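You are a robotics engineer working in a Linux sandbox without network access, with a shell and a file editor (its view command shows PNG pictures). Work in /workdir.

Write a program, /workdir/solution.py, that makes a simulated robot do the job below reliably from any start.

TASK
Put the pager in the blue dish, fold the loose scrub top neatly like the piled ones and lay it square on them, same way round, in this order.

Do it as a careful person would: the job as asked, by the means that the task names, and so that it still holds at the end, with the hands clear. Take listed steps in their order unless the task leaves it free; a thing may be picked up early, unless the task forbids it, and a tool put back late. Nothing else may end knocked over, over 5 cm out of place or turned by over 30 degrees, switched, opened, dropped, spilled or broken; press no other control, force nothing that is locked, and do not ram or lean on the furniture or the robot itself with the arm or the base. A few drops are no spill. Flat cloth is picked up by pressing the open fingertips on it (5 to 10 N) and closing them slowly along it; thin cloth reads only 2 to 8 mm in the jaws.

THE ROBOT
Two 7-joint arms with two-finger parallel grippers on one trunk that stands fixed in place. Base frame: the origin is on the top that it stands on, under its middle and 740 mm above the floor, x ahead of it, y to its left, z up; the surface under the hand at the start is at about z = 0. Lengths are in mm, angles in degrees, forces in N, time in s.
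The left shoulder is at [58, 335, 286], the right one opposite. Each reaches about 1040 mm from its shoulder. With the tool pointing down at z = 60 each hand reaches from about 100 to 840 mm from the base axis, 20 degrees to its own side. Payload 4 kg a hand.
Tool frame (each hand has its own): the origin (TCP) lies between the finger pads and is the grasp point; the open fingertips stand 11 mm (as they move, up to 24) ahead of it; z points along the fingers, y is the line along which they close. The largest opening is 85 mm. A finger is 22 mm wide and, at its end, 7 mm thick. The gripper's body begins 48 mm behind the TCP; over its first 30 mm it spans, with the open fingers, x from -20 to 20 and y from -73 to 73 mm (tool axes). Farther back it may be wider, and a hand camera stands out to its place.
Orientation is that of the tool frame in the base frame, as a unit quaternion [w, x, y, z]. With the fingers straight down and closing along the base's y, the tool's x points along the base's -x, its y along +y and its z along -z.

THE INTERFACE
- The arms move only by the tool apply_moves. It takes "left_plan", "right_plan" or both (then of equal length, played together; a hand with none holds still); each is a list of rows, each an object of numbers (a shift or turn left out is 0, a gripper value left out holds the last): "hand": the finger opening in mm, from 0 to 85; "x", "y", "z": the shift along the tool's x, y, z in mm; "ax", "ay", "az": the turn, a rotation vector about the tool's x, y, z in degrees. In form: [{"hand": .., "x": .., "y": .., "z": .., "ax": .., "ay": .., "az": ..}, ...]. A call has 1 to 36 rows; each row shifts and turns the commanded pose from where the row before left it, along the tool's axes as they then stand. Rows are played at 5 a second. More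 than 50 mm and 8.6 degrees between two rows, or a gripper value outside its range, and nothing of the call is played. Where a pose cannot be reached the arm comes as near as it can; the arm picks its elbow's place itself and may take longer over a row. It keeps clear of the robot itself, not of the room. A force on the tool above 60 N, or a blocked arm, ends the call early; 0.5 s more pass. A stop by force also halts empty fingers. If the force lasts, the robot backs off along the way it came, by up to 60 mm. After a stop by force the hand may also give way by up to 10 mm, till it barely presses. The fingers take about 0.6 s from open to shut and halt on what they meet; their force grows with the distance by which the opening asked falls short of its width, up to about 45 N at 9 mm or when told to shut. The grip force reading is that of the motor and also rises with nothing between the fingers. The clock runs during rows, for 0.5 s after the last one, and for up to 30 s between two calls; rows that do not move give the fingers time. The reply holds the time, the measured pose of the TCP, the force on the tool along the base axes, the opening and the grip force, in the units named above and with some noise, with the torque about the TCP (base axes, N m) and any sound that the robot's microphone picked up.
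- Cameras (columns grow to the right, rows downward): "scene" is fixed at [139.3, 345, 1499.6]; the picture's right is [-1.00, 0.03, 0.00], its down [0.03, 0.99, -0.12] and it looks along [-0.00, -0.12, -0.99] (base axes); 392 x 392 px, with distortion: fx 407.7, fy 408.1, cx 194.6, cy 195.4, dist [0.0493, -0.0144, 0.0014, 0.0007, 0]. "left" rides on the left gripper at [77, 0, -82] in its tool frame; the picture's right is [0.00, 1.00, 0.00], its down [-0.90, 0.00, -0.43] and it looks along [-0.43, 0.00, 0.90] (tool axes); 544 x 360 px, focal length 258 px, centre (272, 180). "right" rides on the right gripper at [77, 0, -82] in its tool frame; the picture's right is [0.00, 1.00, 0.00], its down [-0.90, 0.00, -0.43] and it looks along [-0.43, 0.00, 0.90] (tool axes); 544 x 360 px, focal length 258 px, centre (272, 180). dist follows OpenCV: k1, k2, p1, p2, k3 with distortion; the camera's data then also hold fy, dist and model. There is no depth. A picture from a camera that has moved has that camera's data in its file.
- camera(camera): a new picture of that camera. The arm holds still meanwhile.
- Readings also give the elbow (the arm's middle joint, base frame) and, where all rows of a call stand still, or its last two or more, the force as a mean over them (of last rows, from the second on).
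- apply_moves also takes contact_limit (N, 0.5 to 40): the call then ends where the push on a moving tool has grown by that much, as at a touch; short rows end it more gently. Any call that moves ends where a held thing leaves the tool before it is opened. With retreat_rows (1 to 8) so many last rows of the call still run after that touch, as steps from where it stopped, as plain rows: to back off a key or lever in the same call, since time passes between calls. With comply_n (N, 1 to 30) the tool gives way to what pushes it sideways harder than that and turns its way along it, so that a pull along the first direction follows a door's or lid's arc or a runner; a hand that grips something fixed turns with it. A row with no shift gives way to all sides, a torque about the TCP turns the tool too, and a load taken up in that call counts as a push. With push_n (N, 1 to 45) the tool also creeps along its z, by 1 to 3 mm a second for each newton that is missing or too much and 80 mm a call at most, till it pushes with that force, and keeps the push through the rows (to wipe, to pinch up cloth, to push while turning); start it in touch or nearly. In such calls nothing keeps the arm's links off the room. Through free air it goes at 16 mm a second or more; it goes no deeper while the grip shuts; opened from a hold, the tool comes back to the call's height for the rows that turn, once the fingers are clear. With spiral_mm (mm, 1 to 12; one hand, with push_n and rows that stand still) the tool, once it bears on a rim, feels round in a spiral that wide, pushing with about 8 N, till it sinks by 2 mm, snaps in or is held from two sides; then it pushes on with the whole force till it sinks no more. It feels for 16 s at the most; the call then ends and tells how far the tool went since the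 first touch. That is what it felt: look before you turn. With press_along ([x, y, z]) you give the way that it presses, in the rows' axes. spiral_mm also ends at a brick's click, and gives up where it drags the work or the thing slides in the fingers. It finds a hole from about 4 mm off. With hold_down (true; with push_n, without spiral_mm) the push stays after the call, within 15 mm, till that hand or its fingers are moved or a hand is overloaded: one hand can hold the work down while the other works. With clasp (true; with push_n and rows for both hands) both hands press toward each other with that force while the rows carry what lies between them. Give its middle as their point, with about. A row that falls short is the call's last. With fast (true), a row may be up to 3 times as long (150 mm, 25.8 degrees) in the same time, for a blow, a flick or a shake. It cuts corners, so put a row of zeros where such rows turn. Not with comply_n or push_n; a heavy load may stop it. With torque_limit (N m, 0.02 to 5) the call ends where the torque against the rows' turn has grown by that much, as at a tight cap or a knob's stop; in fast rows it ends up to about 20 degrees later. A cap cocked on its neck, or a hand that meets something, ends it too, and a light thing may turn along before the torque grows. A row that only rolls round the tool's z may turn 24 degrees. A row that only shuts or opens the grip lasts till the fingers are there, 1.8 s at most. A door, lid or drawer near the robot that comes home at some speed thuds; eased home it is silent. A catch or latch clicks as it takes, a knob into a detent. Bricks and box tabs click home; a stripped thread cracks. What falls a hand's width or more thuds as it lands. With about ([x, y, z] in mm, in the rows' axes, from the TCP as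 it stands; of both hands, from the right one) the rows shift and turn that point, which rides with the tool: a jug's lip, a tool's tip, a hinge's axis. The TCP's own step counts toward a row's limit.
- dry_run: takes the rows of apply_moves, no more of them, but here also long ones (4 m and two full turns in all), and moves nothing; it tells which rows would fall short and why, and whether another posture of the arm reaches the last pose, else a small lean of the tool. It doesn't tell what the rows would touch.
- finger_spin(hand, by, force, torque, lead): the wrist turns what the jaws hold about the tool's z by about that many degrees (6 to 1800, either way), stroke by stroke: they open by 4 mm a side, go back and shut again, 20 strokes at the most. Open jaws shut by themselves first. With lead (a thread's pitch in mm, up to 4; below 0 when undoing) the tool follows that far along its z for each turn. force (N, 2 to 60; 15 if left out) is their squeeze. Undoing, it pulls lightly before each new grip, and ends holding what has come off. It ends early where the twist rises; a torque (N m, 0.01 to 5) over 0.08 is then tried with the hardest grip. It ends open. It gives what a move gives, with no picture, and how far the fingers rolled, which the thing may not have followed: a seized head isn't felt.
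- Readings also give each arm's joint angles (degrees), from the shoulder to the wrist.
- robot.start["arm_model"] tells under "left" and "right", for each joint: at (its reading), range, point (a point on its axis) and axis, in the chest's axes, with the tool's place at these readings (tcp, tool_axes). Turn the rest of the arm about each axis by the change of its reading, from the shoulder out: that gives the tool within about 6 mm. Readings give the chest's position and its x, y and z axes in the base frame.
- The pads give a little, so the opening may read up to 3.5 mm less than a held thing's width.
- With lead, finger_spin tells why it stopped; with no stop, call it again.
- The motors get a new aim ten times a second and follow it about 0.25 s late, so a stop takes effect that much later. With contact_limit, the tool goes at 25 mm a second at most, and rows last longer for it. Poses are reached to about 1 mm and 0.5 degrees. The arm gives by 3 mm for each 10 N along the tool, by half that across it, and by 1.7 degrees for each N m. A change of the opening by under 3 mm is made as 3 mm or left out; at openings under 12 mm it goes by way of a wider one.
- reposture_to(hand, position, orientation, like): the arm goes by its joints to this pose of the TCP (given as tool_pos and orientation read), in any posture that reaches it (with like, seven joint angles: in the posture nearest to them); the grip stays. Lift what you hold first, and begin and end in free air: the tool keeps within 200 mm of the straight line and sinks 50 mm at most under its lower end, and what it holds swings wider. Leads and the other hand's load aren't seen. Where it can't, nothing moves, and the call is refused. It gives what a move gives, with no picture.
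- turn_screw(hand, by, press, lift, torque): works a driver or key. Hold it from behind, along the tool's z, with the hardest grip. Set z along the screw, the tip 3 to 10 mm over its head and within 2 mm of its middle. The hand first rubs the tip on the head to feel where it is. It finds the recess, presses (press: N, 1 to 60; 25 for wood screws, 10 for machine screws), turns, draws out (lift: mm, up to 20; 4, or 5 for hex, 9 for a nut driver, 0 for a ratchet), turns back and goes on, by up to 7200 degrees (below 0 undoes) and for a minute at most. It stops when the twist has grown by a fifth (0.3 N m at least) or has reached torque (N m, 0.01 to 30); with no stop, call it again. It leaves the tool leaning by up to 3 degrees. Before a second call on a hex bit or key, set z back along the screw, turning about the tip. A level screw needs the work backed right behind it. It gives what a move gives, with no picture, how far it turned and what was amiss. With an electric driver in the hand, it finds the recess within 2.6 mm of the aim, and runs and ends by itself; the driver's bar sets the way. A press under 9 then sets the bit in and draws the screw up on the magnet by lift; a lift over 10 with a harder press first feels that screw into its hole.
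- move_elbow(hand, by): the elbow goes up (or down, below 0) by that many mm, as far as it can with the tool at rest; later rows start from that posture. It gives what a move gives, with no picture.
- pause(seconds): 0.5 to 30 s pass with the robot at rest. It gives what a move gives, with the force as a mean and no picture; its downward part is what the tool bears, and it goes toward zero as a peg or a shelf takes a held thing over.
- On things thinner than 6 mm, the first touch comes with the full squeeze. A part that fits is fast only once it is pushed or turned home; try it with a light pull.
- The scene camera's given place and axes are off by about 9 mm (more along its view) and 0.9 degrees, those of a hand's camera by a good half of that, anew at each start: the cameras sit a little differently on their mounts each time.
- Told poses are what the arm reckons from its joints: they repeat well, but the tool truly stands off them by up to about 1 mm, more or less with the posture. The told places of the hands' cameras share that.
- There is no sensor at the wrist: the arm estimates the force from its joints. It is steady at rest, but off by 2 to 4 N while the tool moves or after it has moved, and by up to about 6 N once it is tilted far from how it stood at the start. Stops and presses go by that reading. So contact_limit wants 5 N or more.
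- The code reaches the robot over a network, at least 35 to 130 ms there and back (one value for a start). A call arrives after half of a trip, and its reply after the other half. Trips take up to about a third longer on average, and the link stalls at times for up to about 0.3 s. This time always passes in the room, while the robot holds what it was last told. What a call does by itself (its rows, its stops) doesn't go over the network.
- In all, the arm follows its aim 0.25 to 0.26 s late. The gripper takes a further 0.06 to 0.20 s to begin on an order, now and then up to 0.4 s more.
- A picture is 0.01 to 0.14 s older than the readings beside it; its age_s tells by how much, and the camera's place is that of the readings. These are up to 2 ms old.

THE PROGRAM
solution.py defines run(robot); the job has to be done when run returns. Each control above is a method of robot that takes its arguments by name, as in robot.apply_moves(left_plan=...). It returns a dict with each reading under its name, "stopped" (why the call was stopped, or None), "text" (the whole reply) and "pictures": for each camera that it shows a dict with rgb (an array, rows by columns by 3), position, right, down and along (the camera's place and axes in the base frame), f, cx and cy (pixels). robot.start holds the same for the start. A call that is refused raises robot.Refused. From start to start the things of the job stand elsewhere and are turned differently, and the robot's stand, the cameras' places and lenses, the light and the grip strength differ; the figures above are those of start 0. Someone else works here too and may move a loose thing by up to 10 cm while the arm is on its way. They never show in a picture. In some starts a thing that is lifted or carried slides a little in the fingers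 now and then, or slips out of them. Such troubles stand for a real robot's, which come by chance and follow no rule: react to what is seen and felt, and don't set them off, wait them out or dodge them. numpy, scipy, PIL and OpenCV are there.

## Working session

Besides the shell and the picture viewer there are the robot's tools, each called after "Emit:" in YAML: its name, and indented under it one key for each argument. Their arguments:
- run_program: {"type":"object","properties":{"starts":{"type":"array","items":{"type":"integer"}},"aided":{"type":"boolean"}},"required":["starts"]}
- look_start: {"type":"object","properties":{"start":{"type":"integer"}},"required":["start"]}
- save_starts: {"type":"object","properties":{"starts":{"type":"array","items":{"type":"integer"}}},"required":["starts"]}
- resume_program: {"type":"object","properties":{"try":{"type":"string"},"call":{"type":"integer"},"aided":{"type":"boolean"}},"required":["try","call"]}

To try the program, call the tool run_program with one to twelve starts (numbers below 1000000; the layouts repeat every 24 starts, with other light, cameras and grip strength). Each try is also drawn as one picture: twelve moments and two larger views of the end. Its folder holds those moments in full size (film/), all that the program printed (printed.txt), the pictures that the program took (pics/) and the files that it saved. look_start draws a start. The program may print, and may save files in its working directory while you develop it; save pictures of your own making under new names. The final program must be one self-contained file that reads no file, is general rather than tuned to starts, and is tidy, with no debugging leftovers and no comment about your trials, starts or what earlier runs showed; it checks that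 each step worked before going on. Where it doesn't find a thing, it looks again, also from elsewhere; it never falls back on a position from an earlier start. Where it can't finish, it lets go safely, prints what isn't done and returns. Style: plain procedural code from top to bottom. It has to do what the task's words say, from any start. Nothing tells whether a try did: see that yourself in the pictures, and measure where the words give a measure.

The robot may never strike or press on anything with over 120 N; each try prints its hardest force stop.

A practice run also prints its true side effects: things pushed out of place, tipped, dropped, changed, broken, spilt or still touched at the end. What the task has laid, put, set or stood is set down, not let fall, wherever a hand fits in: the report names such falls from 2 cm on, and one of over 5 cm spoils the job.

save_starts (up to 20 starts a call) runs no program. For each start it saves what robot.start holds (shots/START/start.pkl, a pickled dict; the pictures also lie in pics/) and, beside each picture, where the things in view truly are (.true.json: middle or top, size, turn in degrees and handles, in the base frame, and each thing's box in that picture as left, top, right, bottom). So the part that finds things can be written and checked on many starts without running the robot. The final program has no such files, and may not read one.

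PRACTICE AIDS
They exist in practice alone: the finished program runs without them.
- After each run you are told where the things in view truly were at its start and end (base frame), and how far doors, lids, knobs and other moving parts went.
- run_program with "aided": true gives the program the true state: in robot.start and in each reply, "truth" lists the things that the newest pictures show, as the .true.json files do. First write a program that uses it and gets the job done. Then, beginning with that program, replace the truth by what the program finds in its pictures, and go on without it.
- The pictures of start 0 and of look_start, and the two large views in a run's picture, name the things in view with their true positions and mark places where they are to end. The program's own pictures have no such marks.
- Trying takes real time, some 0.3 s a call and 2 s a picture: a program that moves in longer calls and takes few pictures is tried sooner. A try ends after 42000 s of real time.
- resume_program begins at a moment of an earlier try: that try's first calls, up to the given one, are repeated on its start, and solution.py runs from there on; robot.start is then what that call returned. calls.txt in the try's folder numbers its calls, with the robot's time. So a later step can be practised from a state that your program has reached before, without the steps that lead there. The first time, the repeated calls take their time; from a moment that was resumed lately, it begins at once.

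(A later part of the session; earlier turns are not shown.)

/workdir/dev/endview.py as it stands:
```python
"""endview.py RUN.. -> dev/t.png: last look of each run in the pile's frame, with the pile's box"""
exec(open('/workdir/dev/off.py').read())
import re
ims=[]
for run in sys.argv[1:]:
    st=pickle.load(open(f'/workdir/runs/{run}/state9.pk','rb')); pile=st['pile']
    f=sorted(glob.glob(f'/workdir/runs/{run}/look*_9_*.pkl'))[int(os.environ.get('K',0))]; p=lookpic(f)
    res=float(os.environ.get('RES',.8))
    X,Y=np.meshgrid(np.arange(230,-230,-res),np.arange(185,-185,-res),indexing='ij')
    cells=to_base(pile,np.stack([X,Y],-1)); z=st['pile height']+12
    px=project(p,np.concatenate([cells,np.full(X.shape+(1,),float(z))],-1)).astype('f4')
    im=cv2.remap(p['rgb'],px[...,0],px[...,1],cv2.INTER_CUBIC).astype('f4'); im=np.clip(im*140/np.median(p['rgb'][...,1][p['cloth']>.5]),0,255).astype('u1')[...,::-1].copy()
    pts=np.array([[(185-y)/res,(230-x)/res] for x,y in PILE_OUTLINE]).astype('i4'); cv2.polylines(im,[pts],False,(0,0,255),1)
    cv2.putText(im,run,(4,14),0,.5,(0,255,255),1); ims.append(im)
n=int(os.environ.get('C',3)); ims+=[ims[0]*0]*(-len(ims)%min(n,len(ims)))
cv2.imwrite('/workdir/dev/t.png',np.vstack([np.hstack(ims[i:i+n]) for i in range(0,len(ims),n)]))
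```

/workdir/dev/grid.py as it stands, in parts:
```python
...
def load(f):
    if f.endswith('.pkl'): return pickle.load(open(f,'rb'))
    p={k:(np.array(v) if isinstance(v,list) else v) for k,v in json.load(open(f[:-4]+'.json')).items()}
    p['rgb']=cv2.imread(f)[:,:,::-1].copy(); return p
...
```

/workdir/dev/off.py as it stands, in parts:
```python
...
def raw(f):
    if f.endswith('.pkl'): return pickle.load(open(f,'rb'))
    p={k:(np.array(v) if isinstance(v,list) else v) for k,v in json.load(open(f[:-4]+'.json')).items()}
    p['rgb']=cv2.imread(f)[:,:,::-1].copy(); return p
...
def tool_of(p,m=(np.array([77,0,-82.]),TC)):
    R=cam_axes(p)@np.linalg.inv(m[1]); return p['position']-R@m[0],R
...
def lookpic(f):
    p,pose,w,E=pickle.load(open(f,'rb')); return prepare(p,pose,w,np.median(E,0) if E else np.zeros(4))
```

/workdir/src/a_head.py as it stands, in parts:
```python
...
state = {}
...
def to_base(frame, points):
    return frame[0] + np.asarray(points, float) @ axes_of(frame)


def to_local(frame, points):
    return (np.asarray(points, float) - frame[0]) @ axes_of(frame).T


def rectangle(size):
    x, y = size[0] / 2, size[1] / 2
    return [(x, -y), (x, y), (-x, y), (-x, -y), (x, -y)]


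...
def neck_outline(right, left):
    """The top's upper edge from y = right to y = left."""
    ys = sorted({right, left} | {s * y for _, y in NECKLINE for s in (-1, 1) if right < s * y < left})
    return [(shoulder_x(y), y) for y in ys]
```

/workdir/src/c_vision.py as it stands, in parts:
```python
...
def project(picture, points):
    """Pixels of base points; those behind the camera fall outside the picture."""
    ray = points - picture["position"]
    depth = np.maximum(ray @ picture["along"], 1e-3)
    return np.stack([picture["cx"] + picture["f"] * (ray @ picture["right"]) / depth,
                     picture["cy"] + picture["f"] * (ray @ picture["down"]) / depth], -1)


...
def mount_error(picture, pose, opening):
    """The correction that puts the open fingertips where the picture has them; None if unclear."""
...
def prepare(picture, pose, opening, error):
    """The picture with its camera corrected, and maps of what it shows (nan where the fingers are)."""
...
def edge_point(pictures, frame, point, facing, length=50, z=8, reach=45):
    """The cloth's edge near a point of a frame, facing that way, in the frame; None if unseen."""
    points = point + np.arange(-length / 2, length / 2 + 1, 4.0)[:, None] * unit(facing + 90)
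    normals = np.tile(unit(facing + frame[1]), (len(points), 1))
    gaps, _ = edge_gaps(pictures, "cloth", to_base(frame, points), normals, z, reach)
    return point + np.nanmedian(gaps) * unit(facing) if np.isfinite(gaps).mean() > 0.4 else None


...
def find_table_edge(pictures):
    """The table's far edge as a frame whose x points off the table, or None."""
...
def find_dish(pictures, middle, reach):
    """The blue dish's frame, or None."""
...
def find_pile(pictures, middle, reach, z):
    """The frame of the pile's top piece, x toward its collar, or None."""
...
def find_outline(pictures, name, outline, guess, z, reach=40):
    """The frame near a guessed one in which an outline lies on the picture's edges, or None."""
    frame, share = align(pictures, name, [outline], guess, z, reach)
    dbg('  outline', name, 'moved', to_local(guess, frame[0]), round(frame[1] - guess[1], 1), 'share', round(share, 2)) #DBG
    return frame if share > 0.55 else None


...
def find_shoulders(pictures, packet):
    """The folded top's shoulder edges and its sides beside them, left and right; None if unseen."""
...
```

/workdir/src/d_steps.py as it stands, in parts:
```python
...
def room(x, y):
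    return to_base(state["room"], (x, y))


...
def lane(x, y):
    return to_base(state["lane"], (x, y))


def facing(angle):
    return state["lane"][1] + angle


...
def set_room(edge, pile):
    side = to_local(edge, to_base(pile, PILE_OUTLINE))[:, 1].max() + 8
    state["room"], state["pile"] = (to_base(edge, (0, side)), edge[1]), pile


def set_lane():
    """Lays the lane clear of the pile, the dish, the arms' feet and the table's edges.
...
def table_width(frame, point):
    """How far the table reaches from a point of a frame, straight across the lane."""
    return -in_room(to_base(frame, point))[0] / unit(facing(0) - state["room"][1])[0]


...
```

View /workdir/runs/060_start211/film.png

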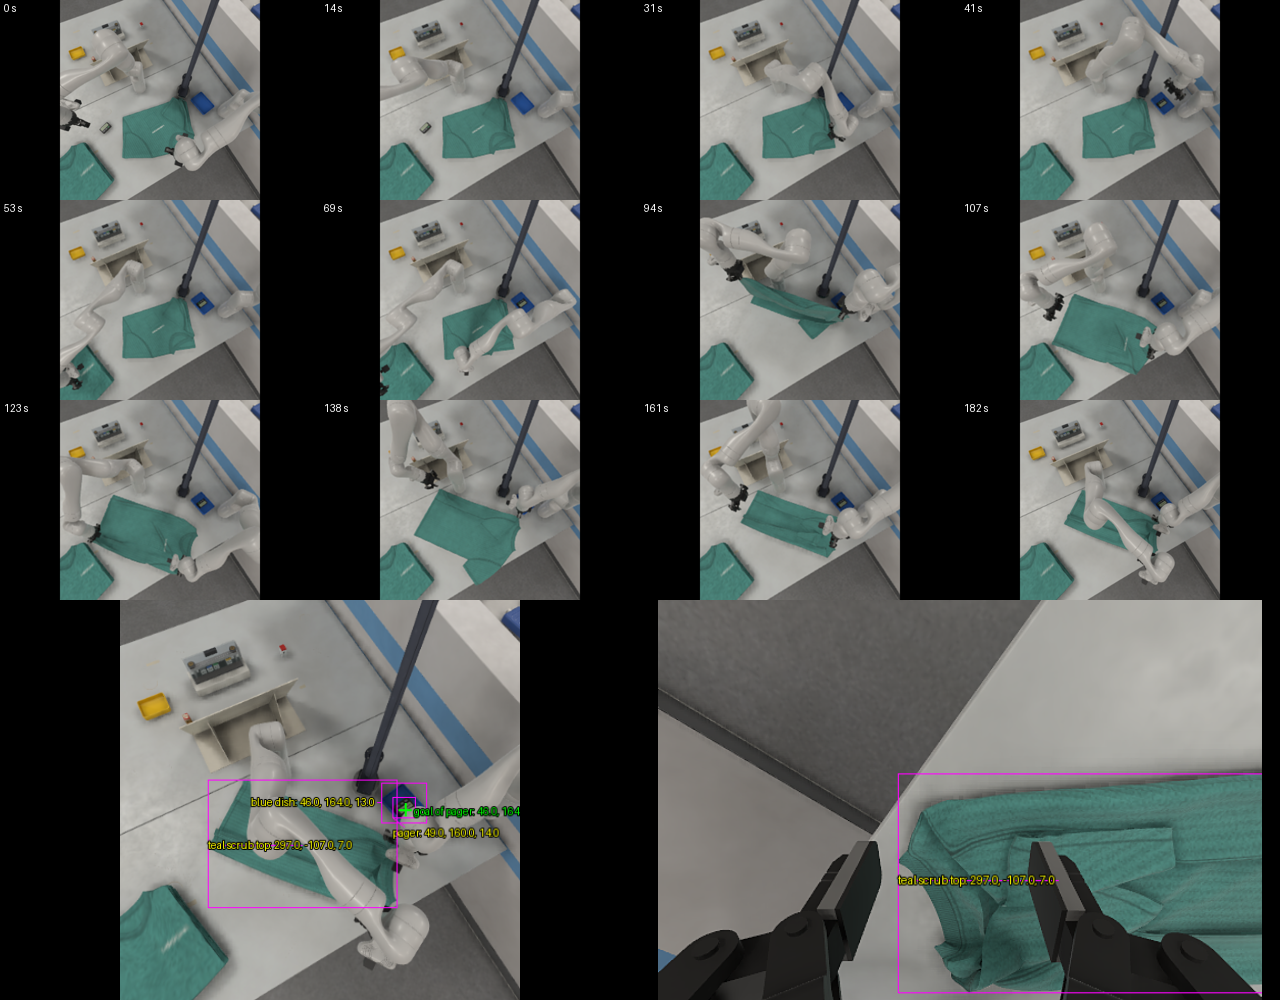

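```bash
cd /workdir; python3 dev/fin.py 060_start207:725,-490,149; tail -22 runs/060_start211/calls.txt | cut -c1-200; ls runs/060_start211/pics | tail -14
```

```text
060_start207 seen-true [ 4.7 -3.7] 0.6
   pile x -177..175 y -141..145 | fold -176 left 139/144 right -141/-139 | L 353 W 286
   end  x -182..181 y -161..158 | fold -175 left 155/154 right -158/-147 | L 363 W 320
51 135.6 s apply_moves
52 136.9 s apply_moves
53 138.1 s apply_moves
54 139.9 s apply_moves
55 140.0 s camera
56 140.2 s camera
57 143.2 s apply_moves
58 151.3 s apply_moves
59 155.3 s apply_moves
60 156.5 s apply_moves
61 158.1 s apply_moves
62 159.2 s apply_moves
63 160.7 s apply_moves
64 160.8 s camera
65 160.9 s camera
66 164.5 s apply_moves
67 166.5 s apply_moves
68 174.1 s apply_moves
69 175.6 s apply_moves
70 178.4 s apply_moves
71 180.0 s apply_moves
72 181.9 s apply_moves
046_right.json
046_right.png
061_left.json
061_left.png
062_right.json
062_right.png
074_left.json
074_left.png
075_right.json
075_right.png
085_left.json
085_left.png
086_right.json
086_right.png
```

View /workdir/dev/t.png

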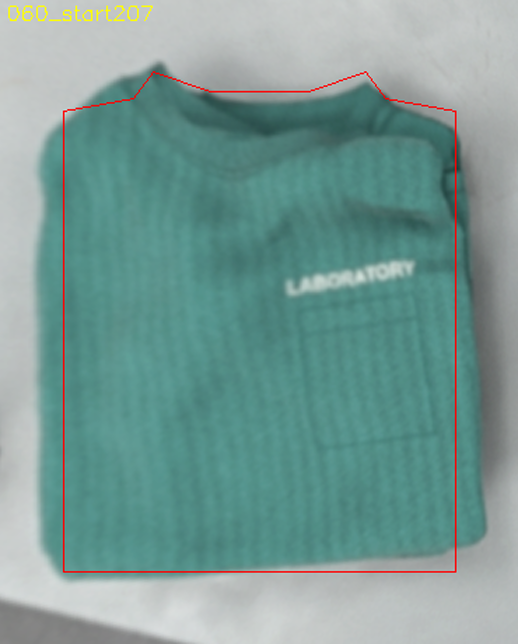

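```bash
cd /workdir; ls runs/060_start207/pics | grep png | tail -16 | tr '\n' ' '; python3 - <<'EOF'
import cv2,glob,numpy as np
F=sorted(glob.glob('/workdir/runs/060_start207/pics/*.png'))[-12:]
ims=[]
for f in F:
    im=cv2.imread(f); im=cv2.resize(im,(544,360)); cv2.putText(im,f.split('/')[-1],(4,16),0,.6,(0,0,255),2); ims.append(im)
cv2.imwrite('/workdir/dev/t.png',np.vstack([np.hstack(ims[i:i+3]) for i in range(0,12,3)]))
EOF
```

```text
038_left.png 045_right.png 058_left.png 059_right.png 071_left.png 072_right.png 082_left.png 083_right.png 090_left.png 091_right.png 102_right.png 105_right.png 106_left.png 109_left.png 110_right.png 129_right.png 
```

View /workdir/dev/t.png

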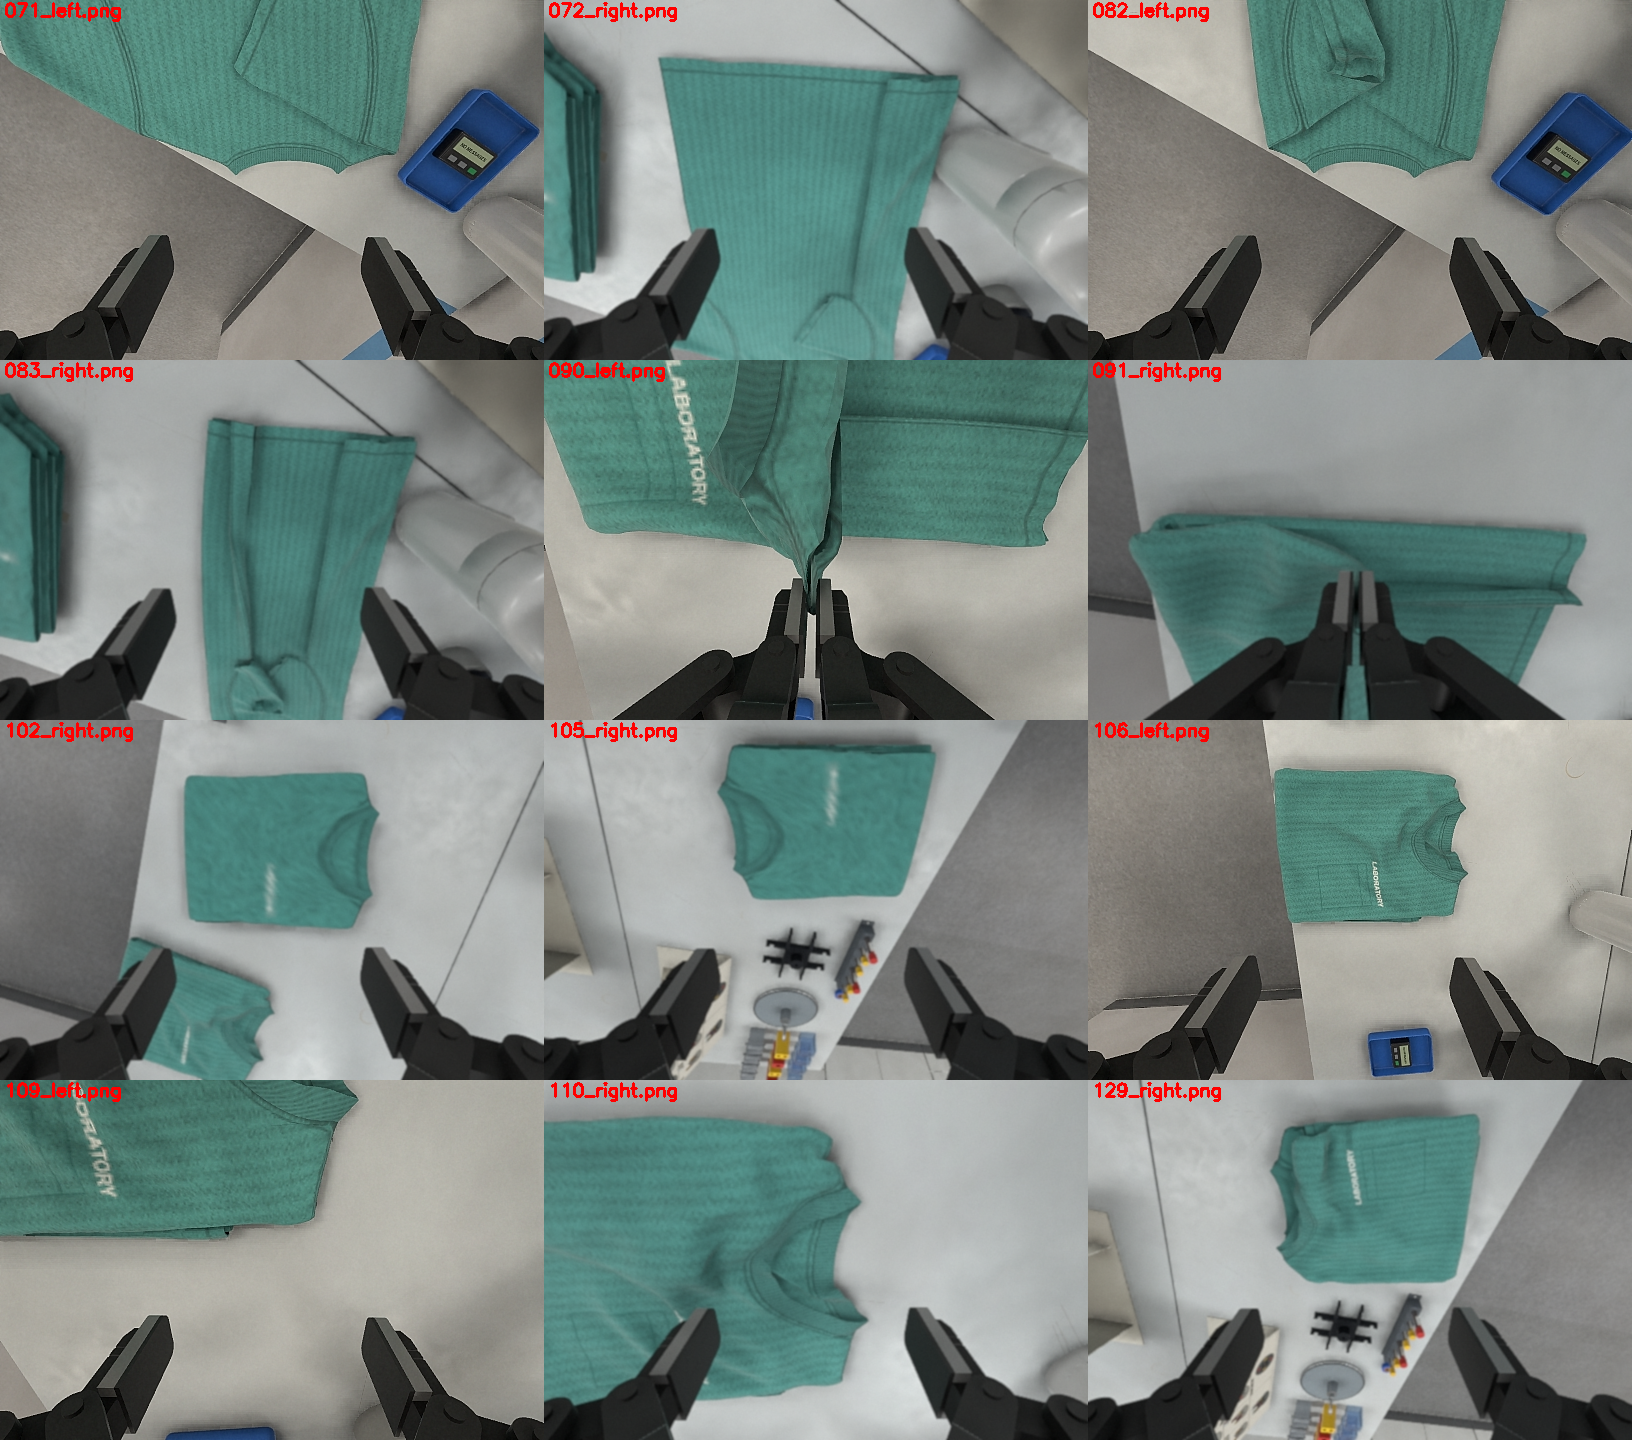

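```bash
cd /workdir && cat > dev/restate.py <<'EOF'
"""restate.py RUN.. : rebuild state6.pk / state8.pk of a final-build run from its pictures (for debug resumes)"""
exec(open('/workdir/dev/off.py').read())
def pics_of(run):
    out=[]; E={'left':[],'right':[]}
    for f in sorted(glob.glob(f'/workdir/runs/{run}/pics/*.png')):
        h=f.split('_')[-1][:-4]
        if h=='scene' or '/000_' in f: continue
        p=raw(f); pose=tool_of(p)
        if len(E[h])<3:
            e=mount_error(p,pose,85.2)
            if e is not None: E[h].append(e)
        out.append((f.split('/')[-1],h,p,pose))
    return [(n,h,prepare(p,pose,85.2,np.median(E[h],0)),pose) for n,h,p,pose in out],E
def rebuild(run):
    P,E=pics_of(run); S=[P[0][2],P[1][2]]; state.clear()
    state['mount errors']=E; state['edge']=find_table_edge(S); pile=find_pile(S,(450,0),850,50)
    for n,h,p,pose in P[2:]:
        if h=='right' and pose[0][2]>400:
            q=find_pile([p],pile[0],420,50)
            if q: pile=q; break
    set_room(state['edge'],pile); dish=find_dish(S,(450,0),850)
    for n,h,p,pose in P[2:12]:
        if 200<pose[0][2]<240: dish=find_dish([p],dish[0] if dish else pose[0][:2],300) or dish
    state['dish']=dish; state['pile height']=57.5; set_lane(); state['body']=(lane(135,666),facing(90))
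    return P
if __name__=='__main__' and sys.argv[0].endswith('restate.py'):
    for run in sys.argv[1:]:
        P=rebuild(run); print(run,state['lane'],state['side'],state['pile'])
        pickle.dump(dict(state),open(f'/workdir/runs/{run}/state6.pk','wb'))
        if state['side']<0: state['packet']=(room(-160,215),state['room'][1]+176)
        else: state['packet']=(room(-275,238),state['room'][1]+36)
        pickle.dump(dict(state),open(f'/workdir/runs/{run}/state8.pk','wb'))
EOF
python3 dev/restate.py 060_start211 060_start207
cat > dev/strips.py <<'EOF'
"""strips.py RUN.. -> dev/t.png : the strip's shoulder half before the cross fold, in the body's frame"""
exec(open('/workdir/dev/restate.py').read())
def dbg(*a): pass
ims=[]
for run in sys.argv[1:]:
    if os.path.exists(f'/workdir/runs/{run}/log.txt'):
        state.update(pickle.load(open(f'/workdir/runs/{run}/state6.pk','rb'))); p=lookpic(sorted(glob.glob(f'/workdir/runs/{run}/look*_6_l.pkl'))[0])
    else:
        P=rebuild(run); p=[q for n,h,q,pose in P if h=='left' and abs(pose[0][2]-280)<8 ][2]
    body=state['body']; neck=find_outline([p],'cloth',neck_outline(-110,110),body,4); body=(neck[0],body[1])
    X,Y=np.meshgrid(np.arange(40,-310,-1.),np.arange(175,-175,-1.),indexing='ij'); cells=to_base(body,np.stack([X,Y],-1))
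    px=project(p,np.concatenate([cells,np.full(X.shape+(1,),8.)],-1)).astype('f4')
    im=cv2.remap(p['rgb'],px[...,0],px[...,1],cv2.INTER_CUBIC).astype('f4'); im=np.clip(im*150/np.median(p['rgb'][...,1][p['cloth']>.5]),0,255).astype('u1')[...,::-1].copy()
    sh=find_shoulders([p],body); print(run,sh.tolist() if sh is not None else None)
    if sh is not None and state['side']<0:
        for s,d in zip(sh,((-25,-6),(-25,6))):
            x,y=s+d
            for dx in (-21,21): cv2.rectangle(im,(int(175-y-11),int(40-x-dx-(7 if dx>0 else 0))),(int(175-y+11),int(40-x-dx+(7 if dx<0 else 0))),(0,0,255),1)
    cv2.putText(im,run,(4,14),0,.5,(0,0,255),1); ims.append(im)
n=4; ims+=[ims[0]*0]*(-len(ims)%n)
cv2.imwrite('/workdir/dev/t.png',np.vstack([np.hstack(ims[i:i+n]) for i in range(0,len(ims),n)]))
EOF
python3 dev/strips.py 060_start211 060_start207 056_start51 046_start64 058_start200 058_start201 059_start202 059_start203 056_start29 046_start82
```

```text
Traceback (most recent call last):
  File "/workdir/dev/restate.py", line 28, in <module>
    P=rebuild(run); print(run,state['lane'],state['side'],state['pile'])
  File "/workdir/dev/restate.py", line 19, in rebuild
    q=find_pile([p],pile[0],420,50)
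                    ~~~~^^^
TypeError: 'NoneType' object is not subscriptable
Traceback (most recent call last):
  File "/workdir/dev/strips.py", line 9, in <module>
    P=rebuild(run); p=[q for n,h,q,pose in P if h=='left' and abs(pose[0][2]-280)<8 ][2]
  File "<string>", line 19, in rebuild
TypeError: 'NoneType' object is not subscriptable
```

View /workdir/dev/t.png

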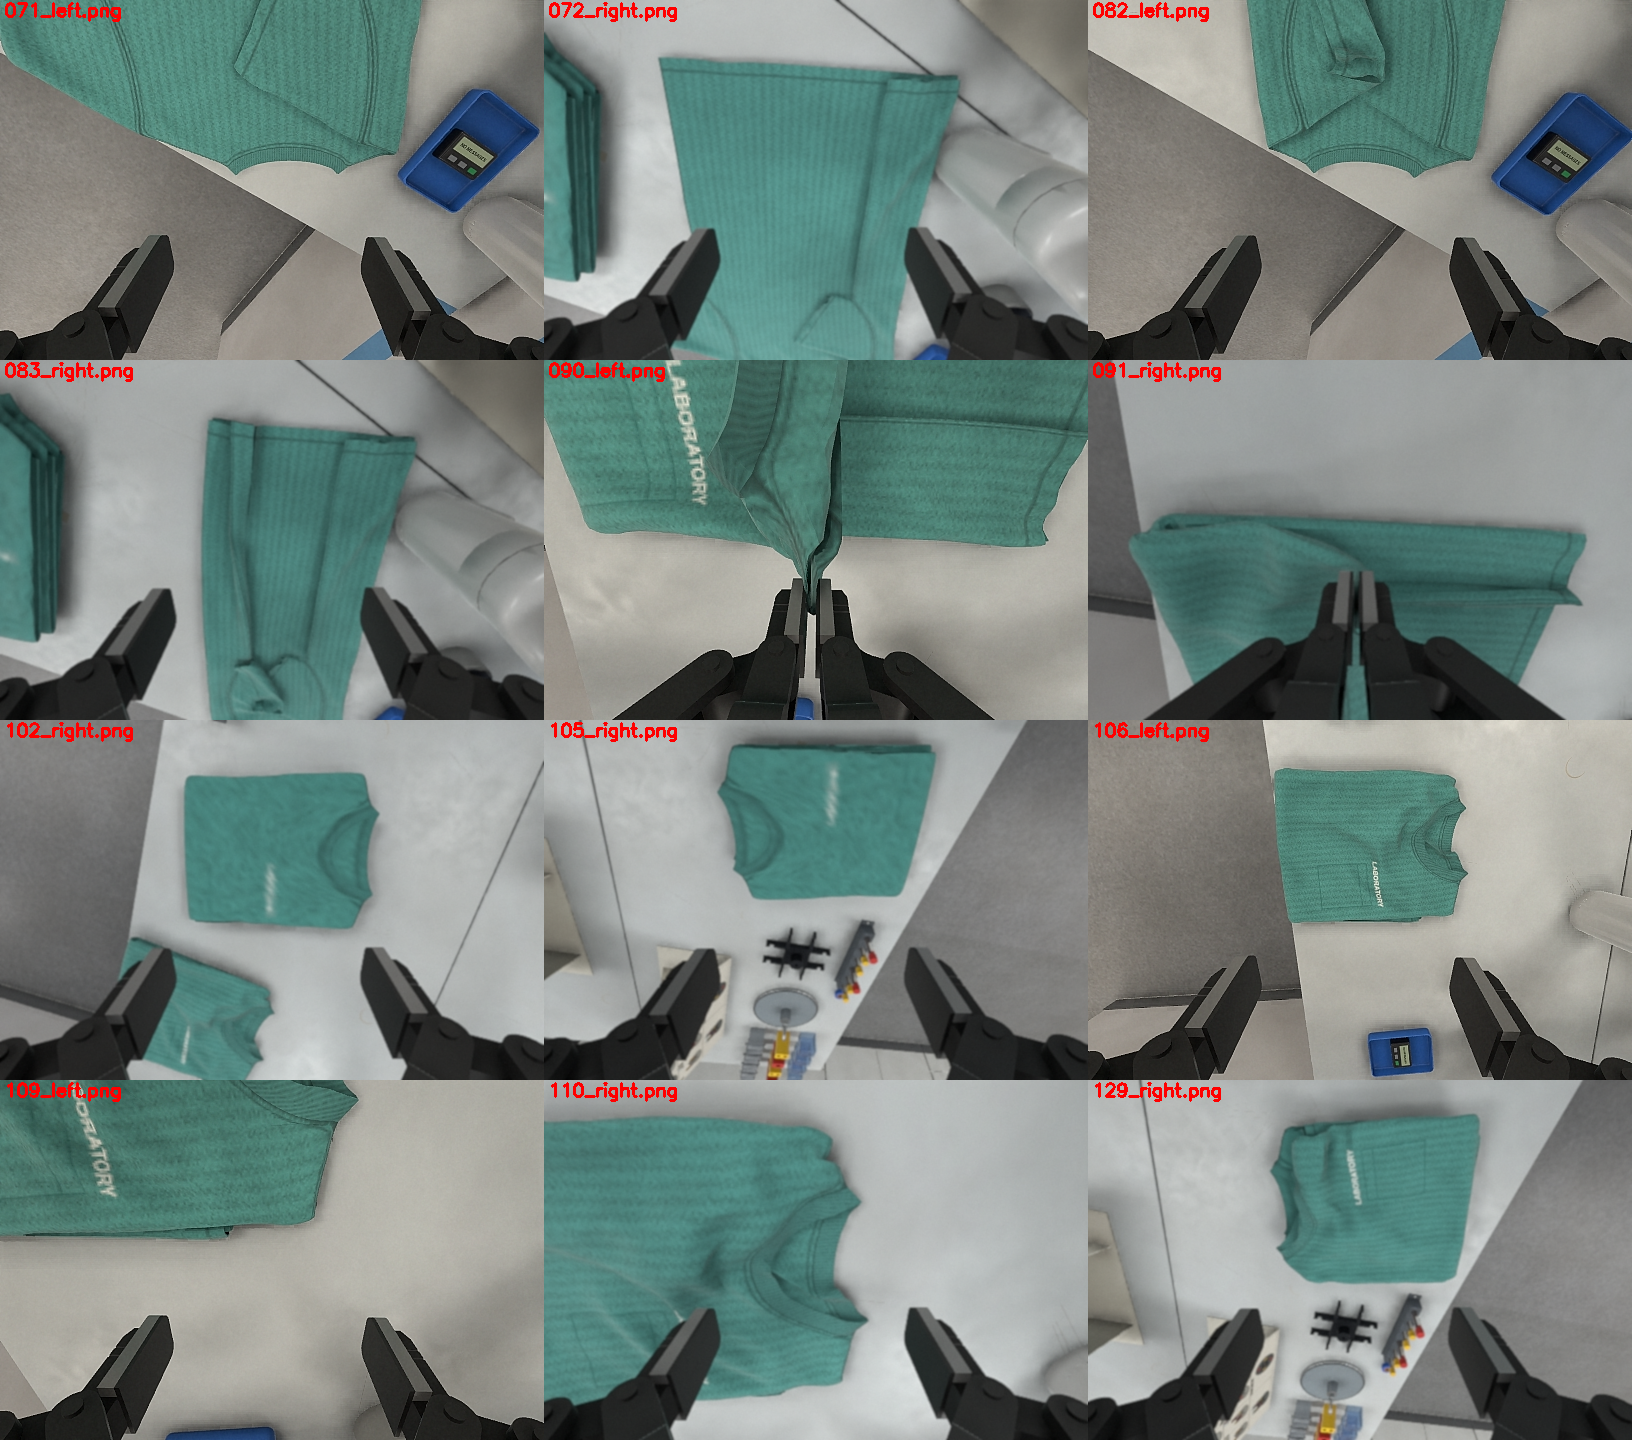

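```bash
cd /workdir && python3 - <<'EOF'
s=open('dev/restate.py').read()
s=s.replace("pile=find_pile(S,(450,0),850,50)","pile=find_pile(S,(450,0),850,50) or find_pile([q[2] for q in P[2:4]],(450,0),850,50)")
s=s.replace("if h=='right' and pose[0][2]>400:","if h=='right' and 400<pose[0][2]<470:")
s=s.replace("dish=find_dish(S,(450,0),850)","dish=find_dish(S,(450,0),850) or find_dish([q[2] for q in P[2:6]],(450,0),850)")
open('dev/restate.py','w').write(s)
EOF
python3 dev/restate.py 060_start211 060_start207 && python3 dev/strips.py 060_start211 060_start207 056_start51 046_start64 058_start200 058_start201 059_start202 059_start203 056_start29 046_start82
```

```text
060_start211 (array([ 134., -489.]), -3.0) -1 (array([ 745.9, -483.9]), np.float64(241.1980384940628))
060_start207 (array([  98., -465.]), -12.0) -1 (array([ 718.2, -492.8]), np.float64(239.74968053040246))
060_start211 [[-0.5, 148.5], [-2.5, -139.5]]
060_start207 [[5.5, 154.5], [-6.5, -138.5]]
056_start51 [[5.5, 154.5], [-5.5, -137.5]]
046_start64 [[5.5, 152.5], [-4.5, -140.5]]
058_start200 [[-1.5, 149.5], [1.5, -139.5]]
058_start201 [[-1.5, 155.5], [-0.5, -134.5]]
059_start202 [[2.5, 154.5], [0.5, -154.5]]
059_start203 [[-4.5, 152.5], [4.5, -138.5]]
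056_start29 [[-1.5, 155.5], [-0.5, -136.5]]
046_start82 [[1.5, 142.5], [1.5, -138.5]]
```

View /workdir/dev/t.png

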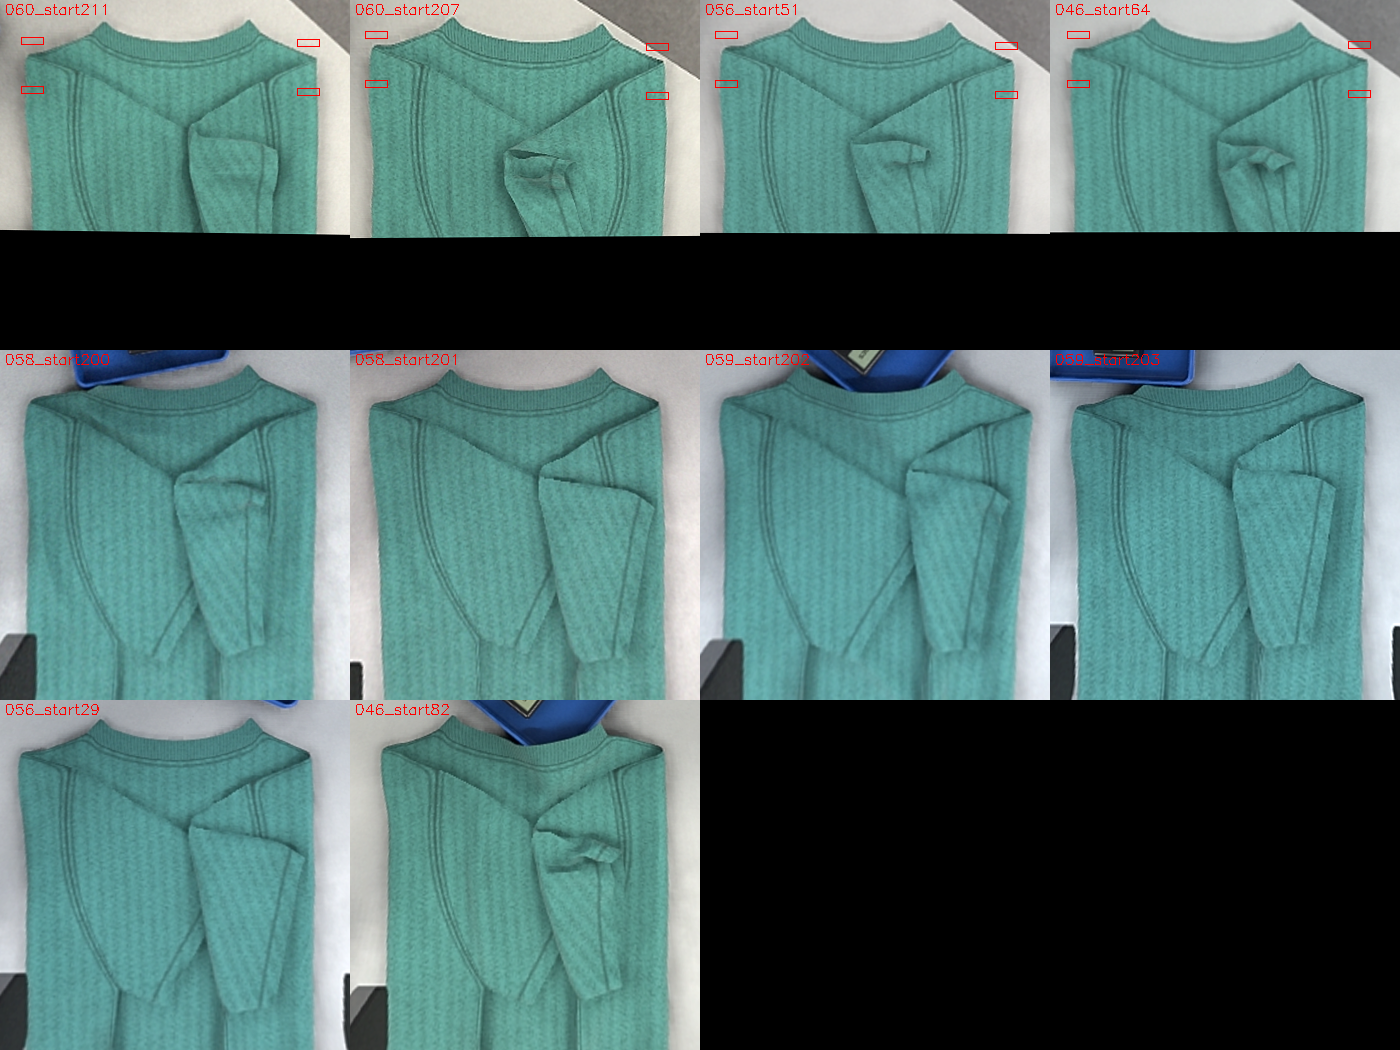

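```bash
cd /workdir
cat dev/exp.sh; ls dev/x_*.py; cat dev/bv2.sh; python3 - <<'EOF'
exec(open('/workdir/dev/restate.py').read().split("if __name__")[0])
def dbg(*a): pass
for run in ('060_start211','060_start207','058_start200','058_start201','059_start202','059_start203'):
    P=rebuild(run); L=[q for n,h,q,pose in P if h=='left' and abs(pose[0][2]-280)<8 ]; p=L[1]
    body=state['body']; neck=find_outline([p],'cloth',neck_outline(-250,60),body,4); body=(neck[0],body[1])
    reach=min(table_width(body,(-120,0))-20,300); fold=edge_point([p],body,(-100,138),90); half=np.clip(280-fold[1]+4,134,148)
    p2=L[2]; n2=find_outline([p2],'cloth',neck_outline(-110,110),body,4); b2=(n2[0],body[1])
    print(run,state['lane'],'reach %.0f'%reach,'fold',fold[1],'half',half,'neck turn %.1f'%(neck[1]-body[1]),'neck moved',to_local(body,n2[0]),'far fold in old frame',[edge_point([p2],body,np.array((x,-141.)),-90,8)[1] for x in (-40,-100,-150)],'near',[edge_point([p2],body,np.array((x,141.)),90,8)[1] for x in (-40,-100,-150)])
EOF
```

```text
#!/bin/bash
# exp.sh file : sources + experiment file -> solution.py
cd /workdir; cat src/[a-z]_*.py "$1" > solution.py; python3 -m py_compile solution.py && echo built
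dev/x_hem.py
dev/x_hem2.py
dev/x_ik.py
dev/x_rel1.py
dev/x_rel2.py
dev/x_rel3.py
#!/bin/bash
# bv2.sh RUN : end view + the step-8 peeks (left on top, right below)
cd /workdir; RES=1.0 python3 dev/endview.py $1 >/dev/null 2>&1 || python3 -c "import cv2,numpy as np; cv2.imwrite('dev/t.png',np.zeros((460,370,3),'u1'))"; python3 - <<PY
import cv2,glob,numpy as np
R='runs/$1/'; pad=lambda m,h,w: cv2.copyMakeBorder(m[:h,:w],0,max(0,h-m.shape[0]),0,max(0,w-m.shape[1]),0)
ims=[cv2.resize(cv2.imread(f)[:,60:484],(283,240),interpolation=cv2.INTER_AREA) for f in sorted(glob.glob(R+'peek*_8_*'))][-8:]
cv2.imwrite('dev/t.png',np.hstack([pad(cv2.imread('dev/t.png'),480,370),np.vstack([np.hstack(ims[0::2]),np.hstack(ims[1::2])])]))
PY
060_start211 (array([ 134., -489.]), -3.0) reach 285 fold 152.5 half 134.0 neck turn 0.1 neck moved [-0.2  1.2] far fold in old frame [np.float64(-139.5), np.float64(-140.5), np.float64(-139.5)] near [np.float64(150.5), np.float64(148.5), np.float64(144.5)]
060_start207 (array([  98., -465.]), -12.0) reach 300 fold 152.5 half 134.0 neck turn 0.4 neck moved [ -1.6 -22.2] far fold in old frame [np.float64(-161.5), np.float64(-162.5), np.float64(-160.5)] near [np.float64(133.5), np.float64(131.5), np.float64(130.5)]
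058_start200 (array([ 173., -105.]), 2.0) reach 288 fold 147.5 half 136.5 neck turn 3.1 neck moved [ -3.1 -15.2] far fold in old frame [np.float64(-155.5), np.float64(-155.5), np.float64(-153.5)] near [np.float64(135.5), np.float64(132.5), np.float64(130.5)]
058_start201 (array([ 167., -120.]), 0.0) reach 278 fold 150.5 half 134.0 neck turn 1.9 neck moved [  0.9 -13.8] far fold in old frame [np.float64(-149.5), np.float64(-150.5), np.float64(-152.5)] near [np.float64(142.5), np.float64(136.5), np.float64(131.5)]
059_start202 (array([ 170., -108.]), 1.0) reach 271 fold 159.5 half 134.0 neck turn 2.3 neck moved [-0.3 -3.7] far fold in old frame [np.float64(-158.5), np.float64(-153.5), np.float64(-150.5)] near [np.float64(152.5), np.float64(147.5), np.float64(147.5)]
059_start203 (array([ 167., -138.]), 1.0) reach 287 fold 147.5 half 136.5 neck turn 4.2 neck moved [ -0.4 -15.1] far fold in old frame [np.float64(-154.5), np.float64(-153.5), np.float64(-152.5)] near [np.float64(138.5), np.float64(133.5), np.float64(131.5)]
```

```bash
cd /workdir && cp -r src dev/src_v1 && sed -n 150,200p src/b_motion.py && sed -n 400,425p src/d_steps.py && cat dev/x_rel3.py | head -30
```

```text
    return reading(hand, "width") > 1.0


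def pinch(spots, opening=36, height=1.5, inward=None, tilt=0, creep=0, sweep=0):
    """Pinches up cloth at {hand: (xy, heading, lean toward the heading)}.

    At an edge, inward points onto the cloth: tilt lowers the outer finger, which first sweeps
    the edge inward with the inner one in the air, and the hand creeps inward as it shuts.
    """
    way = np.zeros(2) if inward is None else unit(inward)
    todo = list(spots)
    for attempt in range(3):
        ways = {}
        for hand in todo:
            xy, heading, lean = spots[hand]
            target = aim(hand, xy, 22, heading, tilt * way + lean * unit(heading), level=True)
            down = shifted(target, z=height + tip_height(target) - 22)
            steep = down + [0, 0, 6, 0, *(9 * way)] if sweep else down
            ways[hand] = [shifted(steep, -sweep * way, z) for z in (70, 40, 10, 4, 0)]
            if sweep:
                ways[hand] += [shifted(steep, -share * sweep * way) for share in (0.75, 0.5, 0.25, 0)] + [down]
        move(ways, opening=opening)
        shares = np.array([0, *np.linspace(0, 1, max(7, round(opening / 7))), 1])
        play({hand: [shifted(aim_now(hand), share * creep * way) for share in shares] for hand in todo},
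             opening * (1 - shares), push_n=7.5 + attempt)
        dbg_status('pinch') #DBG
        todo = [hand for hand in todo if not holds(hand)]
        if not todo:
            return
        rise(todo, 40)
        opening = min(85, opening + 8)
    raise Trouble("the fingers could not pinch up the cloth")


def lean_grip(hand, lean):
    """Leans a hand that has pinched up a ridge along that ridge, its grip loosened so as not to twist it."""
    start = aim_now(hand)
    target = np.array([*start[:4], *(lean * unit(outward(hand, start)))])
    target[2] = tip_height(target) + 7
    set_opening([hand], 30)
    move({hand: [shifted(start, z=4), target]})
    set_opening([hand], 0)
    dbg_status('leaned %d' % lean) #DBG


def carry(ways, step=35):
    """Carries pinched cloth through {hand: [(xy, z, heading), ...]}."""
    move({hand: [aim(hand, *point) for point in way] for hand, way in ways.items()}, step)
    dbg_status('carried') #DBG
    if any(reading(hand, "width") < 0.3 for hand in ways):
        raise Trouble("the cloth slipped out of the fingers")
    """Draws the strip beside the pile by its shoulders, and folds them over the hem: face up.

    The hands stay low, or the sleeves would fall open.
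    """
    pictures, corners, _ = look_at_strip()
    shoulders = find_shoulders(pictures, state["body"])
    dbg('shoulders', shoulders) #DBG
    if shoulders is None:
        raise Trouble("could not find the strip's shoulders")
    neck = bite_corners(shoulders[0] + (-25, -6), shoulders[1] + (-25, 6), np.mean(corners, 0))
    guess = (room(-385, 232), state["room"][1] + 192)
    carry_end((neck, [(-15, 50, 150)]),
              (guess, [(-420, 80, 140), (-575, 100, 130), (-450, 130, 100), (-340, 115, 50), (-170, 115, 28)]))
    pictures = [look(hand) for hand in HANDS]
    sides = [edge_point(pictures, guess, (-70, side * HEM_WIDTH / 2), side * 90, 80, 10, 70) for side in (1, -1)]
    end = edge_point(pictures, guess, (0, 0), 0, 220, 6, 70)
    aside = 0 if any(side is None for side in sides) else (sides[0][1] + sides[1][1]) / 2
    hem = to_base(guess, (0 if end is None else end[0], aside))
    hem = (hem, azimuth(hem - to_base(guess, (-575, 0))))
    dbg('mid-arc', sides, end, in_room(hem[0]), hem[1] - state["room"][1]) #DBG
    lay_end_down(hem, [(-66, 120, 24), (-6, 115, 20), (20, 70, 12), (30, 32, 6), (34, 14, 0)])
    state["packet"] = (to_base(hem, (85 - PILE_SIZE[0] / 2, 0)), hem[1])


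def fold_across():
    if state["side"] > 0:

def variant():
    n = int(open('/workdir/dev/counter').read()); open('/workdir/dev/counter', 'w').write(str(n + 1)); return n
def quick_end():
    dbg_step(9, 0); pile = state["pile"]
    hover({"left": (room(-200, 400), 300, facing(0)), "right": over_pile()}); look("right")
def run(robot):
    state.update(pickle.load(open('/workdir/runs/028_start54/state9.pk', 'rb')))
    state["robot"] = Spy(robot); state["reply"] = robot.pause(seconds=0.5); D['step'] = 8
    pile = state["pile"]; v = variant(); dbg('variant', v)
    now = {h: aim_now(h) for h in HANDS}; u = unit(pile[1])
    def go(way, step=15):
        move({h: [aim(h, now[h][:2] + d * u, now[h][2] + z, now[h][3], now[h][4:] + l * u) for d, z, l in way] for h in HANDS}, step); dbg_status('go')
    set_opening(HANDS, 36)
    go([[(0, -2, 0), (94, -14, 0), (125, -14, 0), (127, 15, 0)],
        [(0, 12, 0), (50, 12, 0), (90, -6, 0), (120, -10, 0), (122, 15, 0)],
        [(0, 0, 0), (40, 0, 12), (80, -6, 24), (115, -14, 24), (117, 15, 24)],
        [(0, 0, 0), (0, 50, 0)]][v])
    rise(HANDS, 70); quick_end()
```

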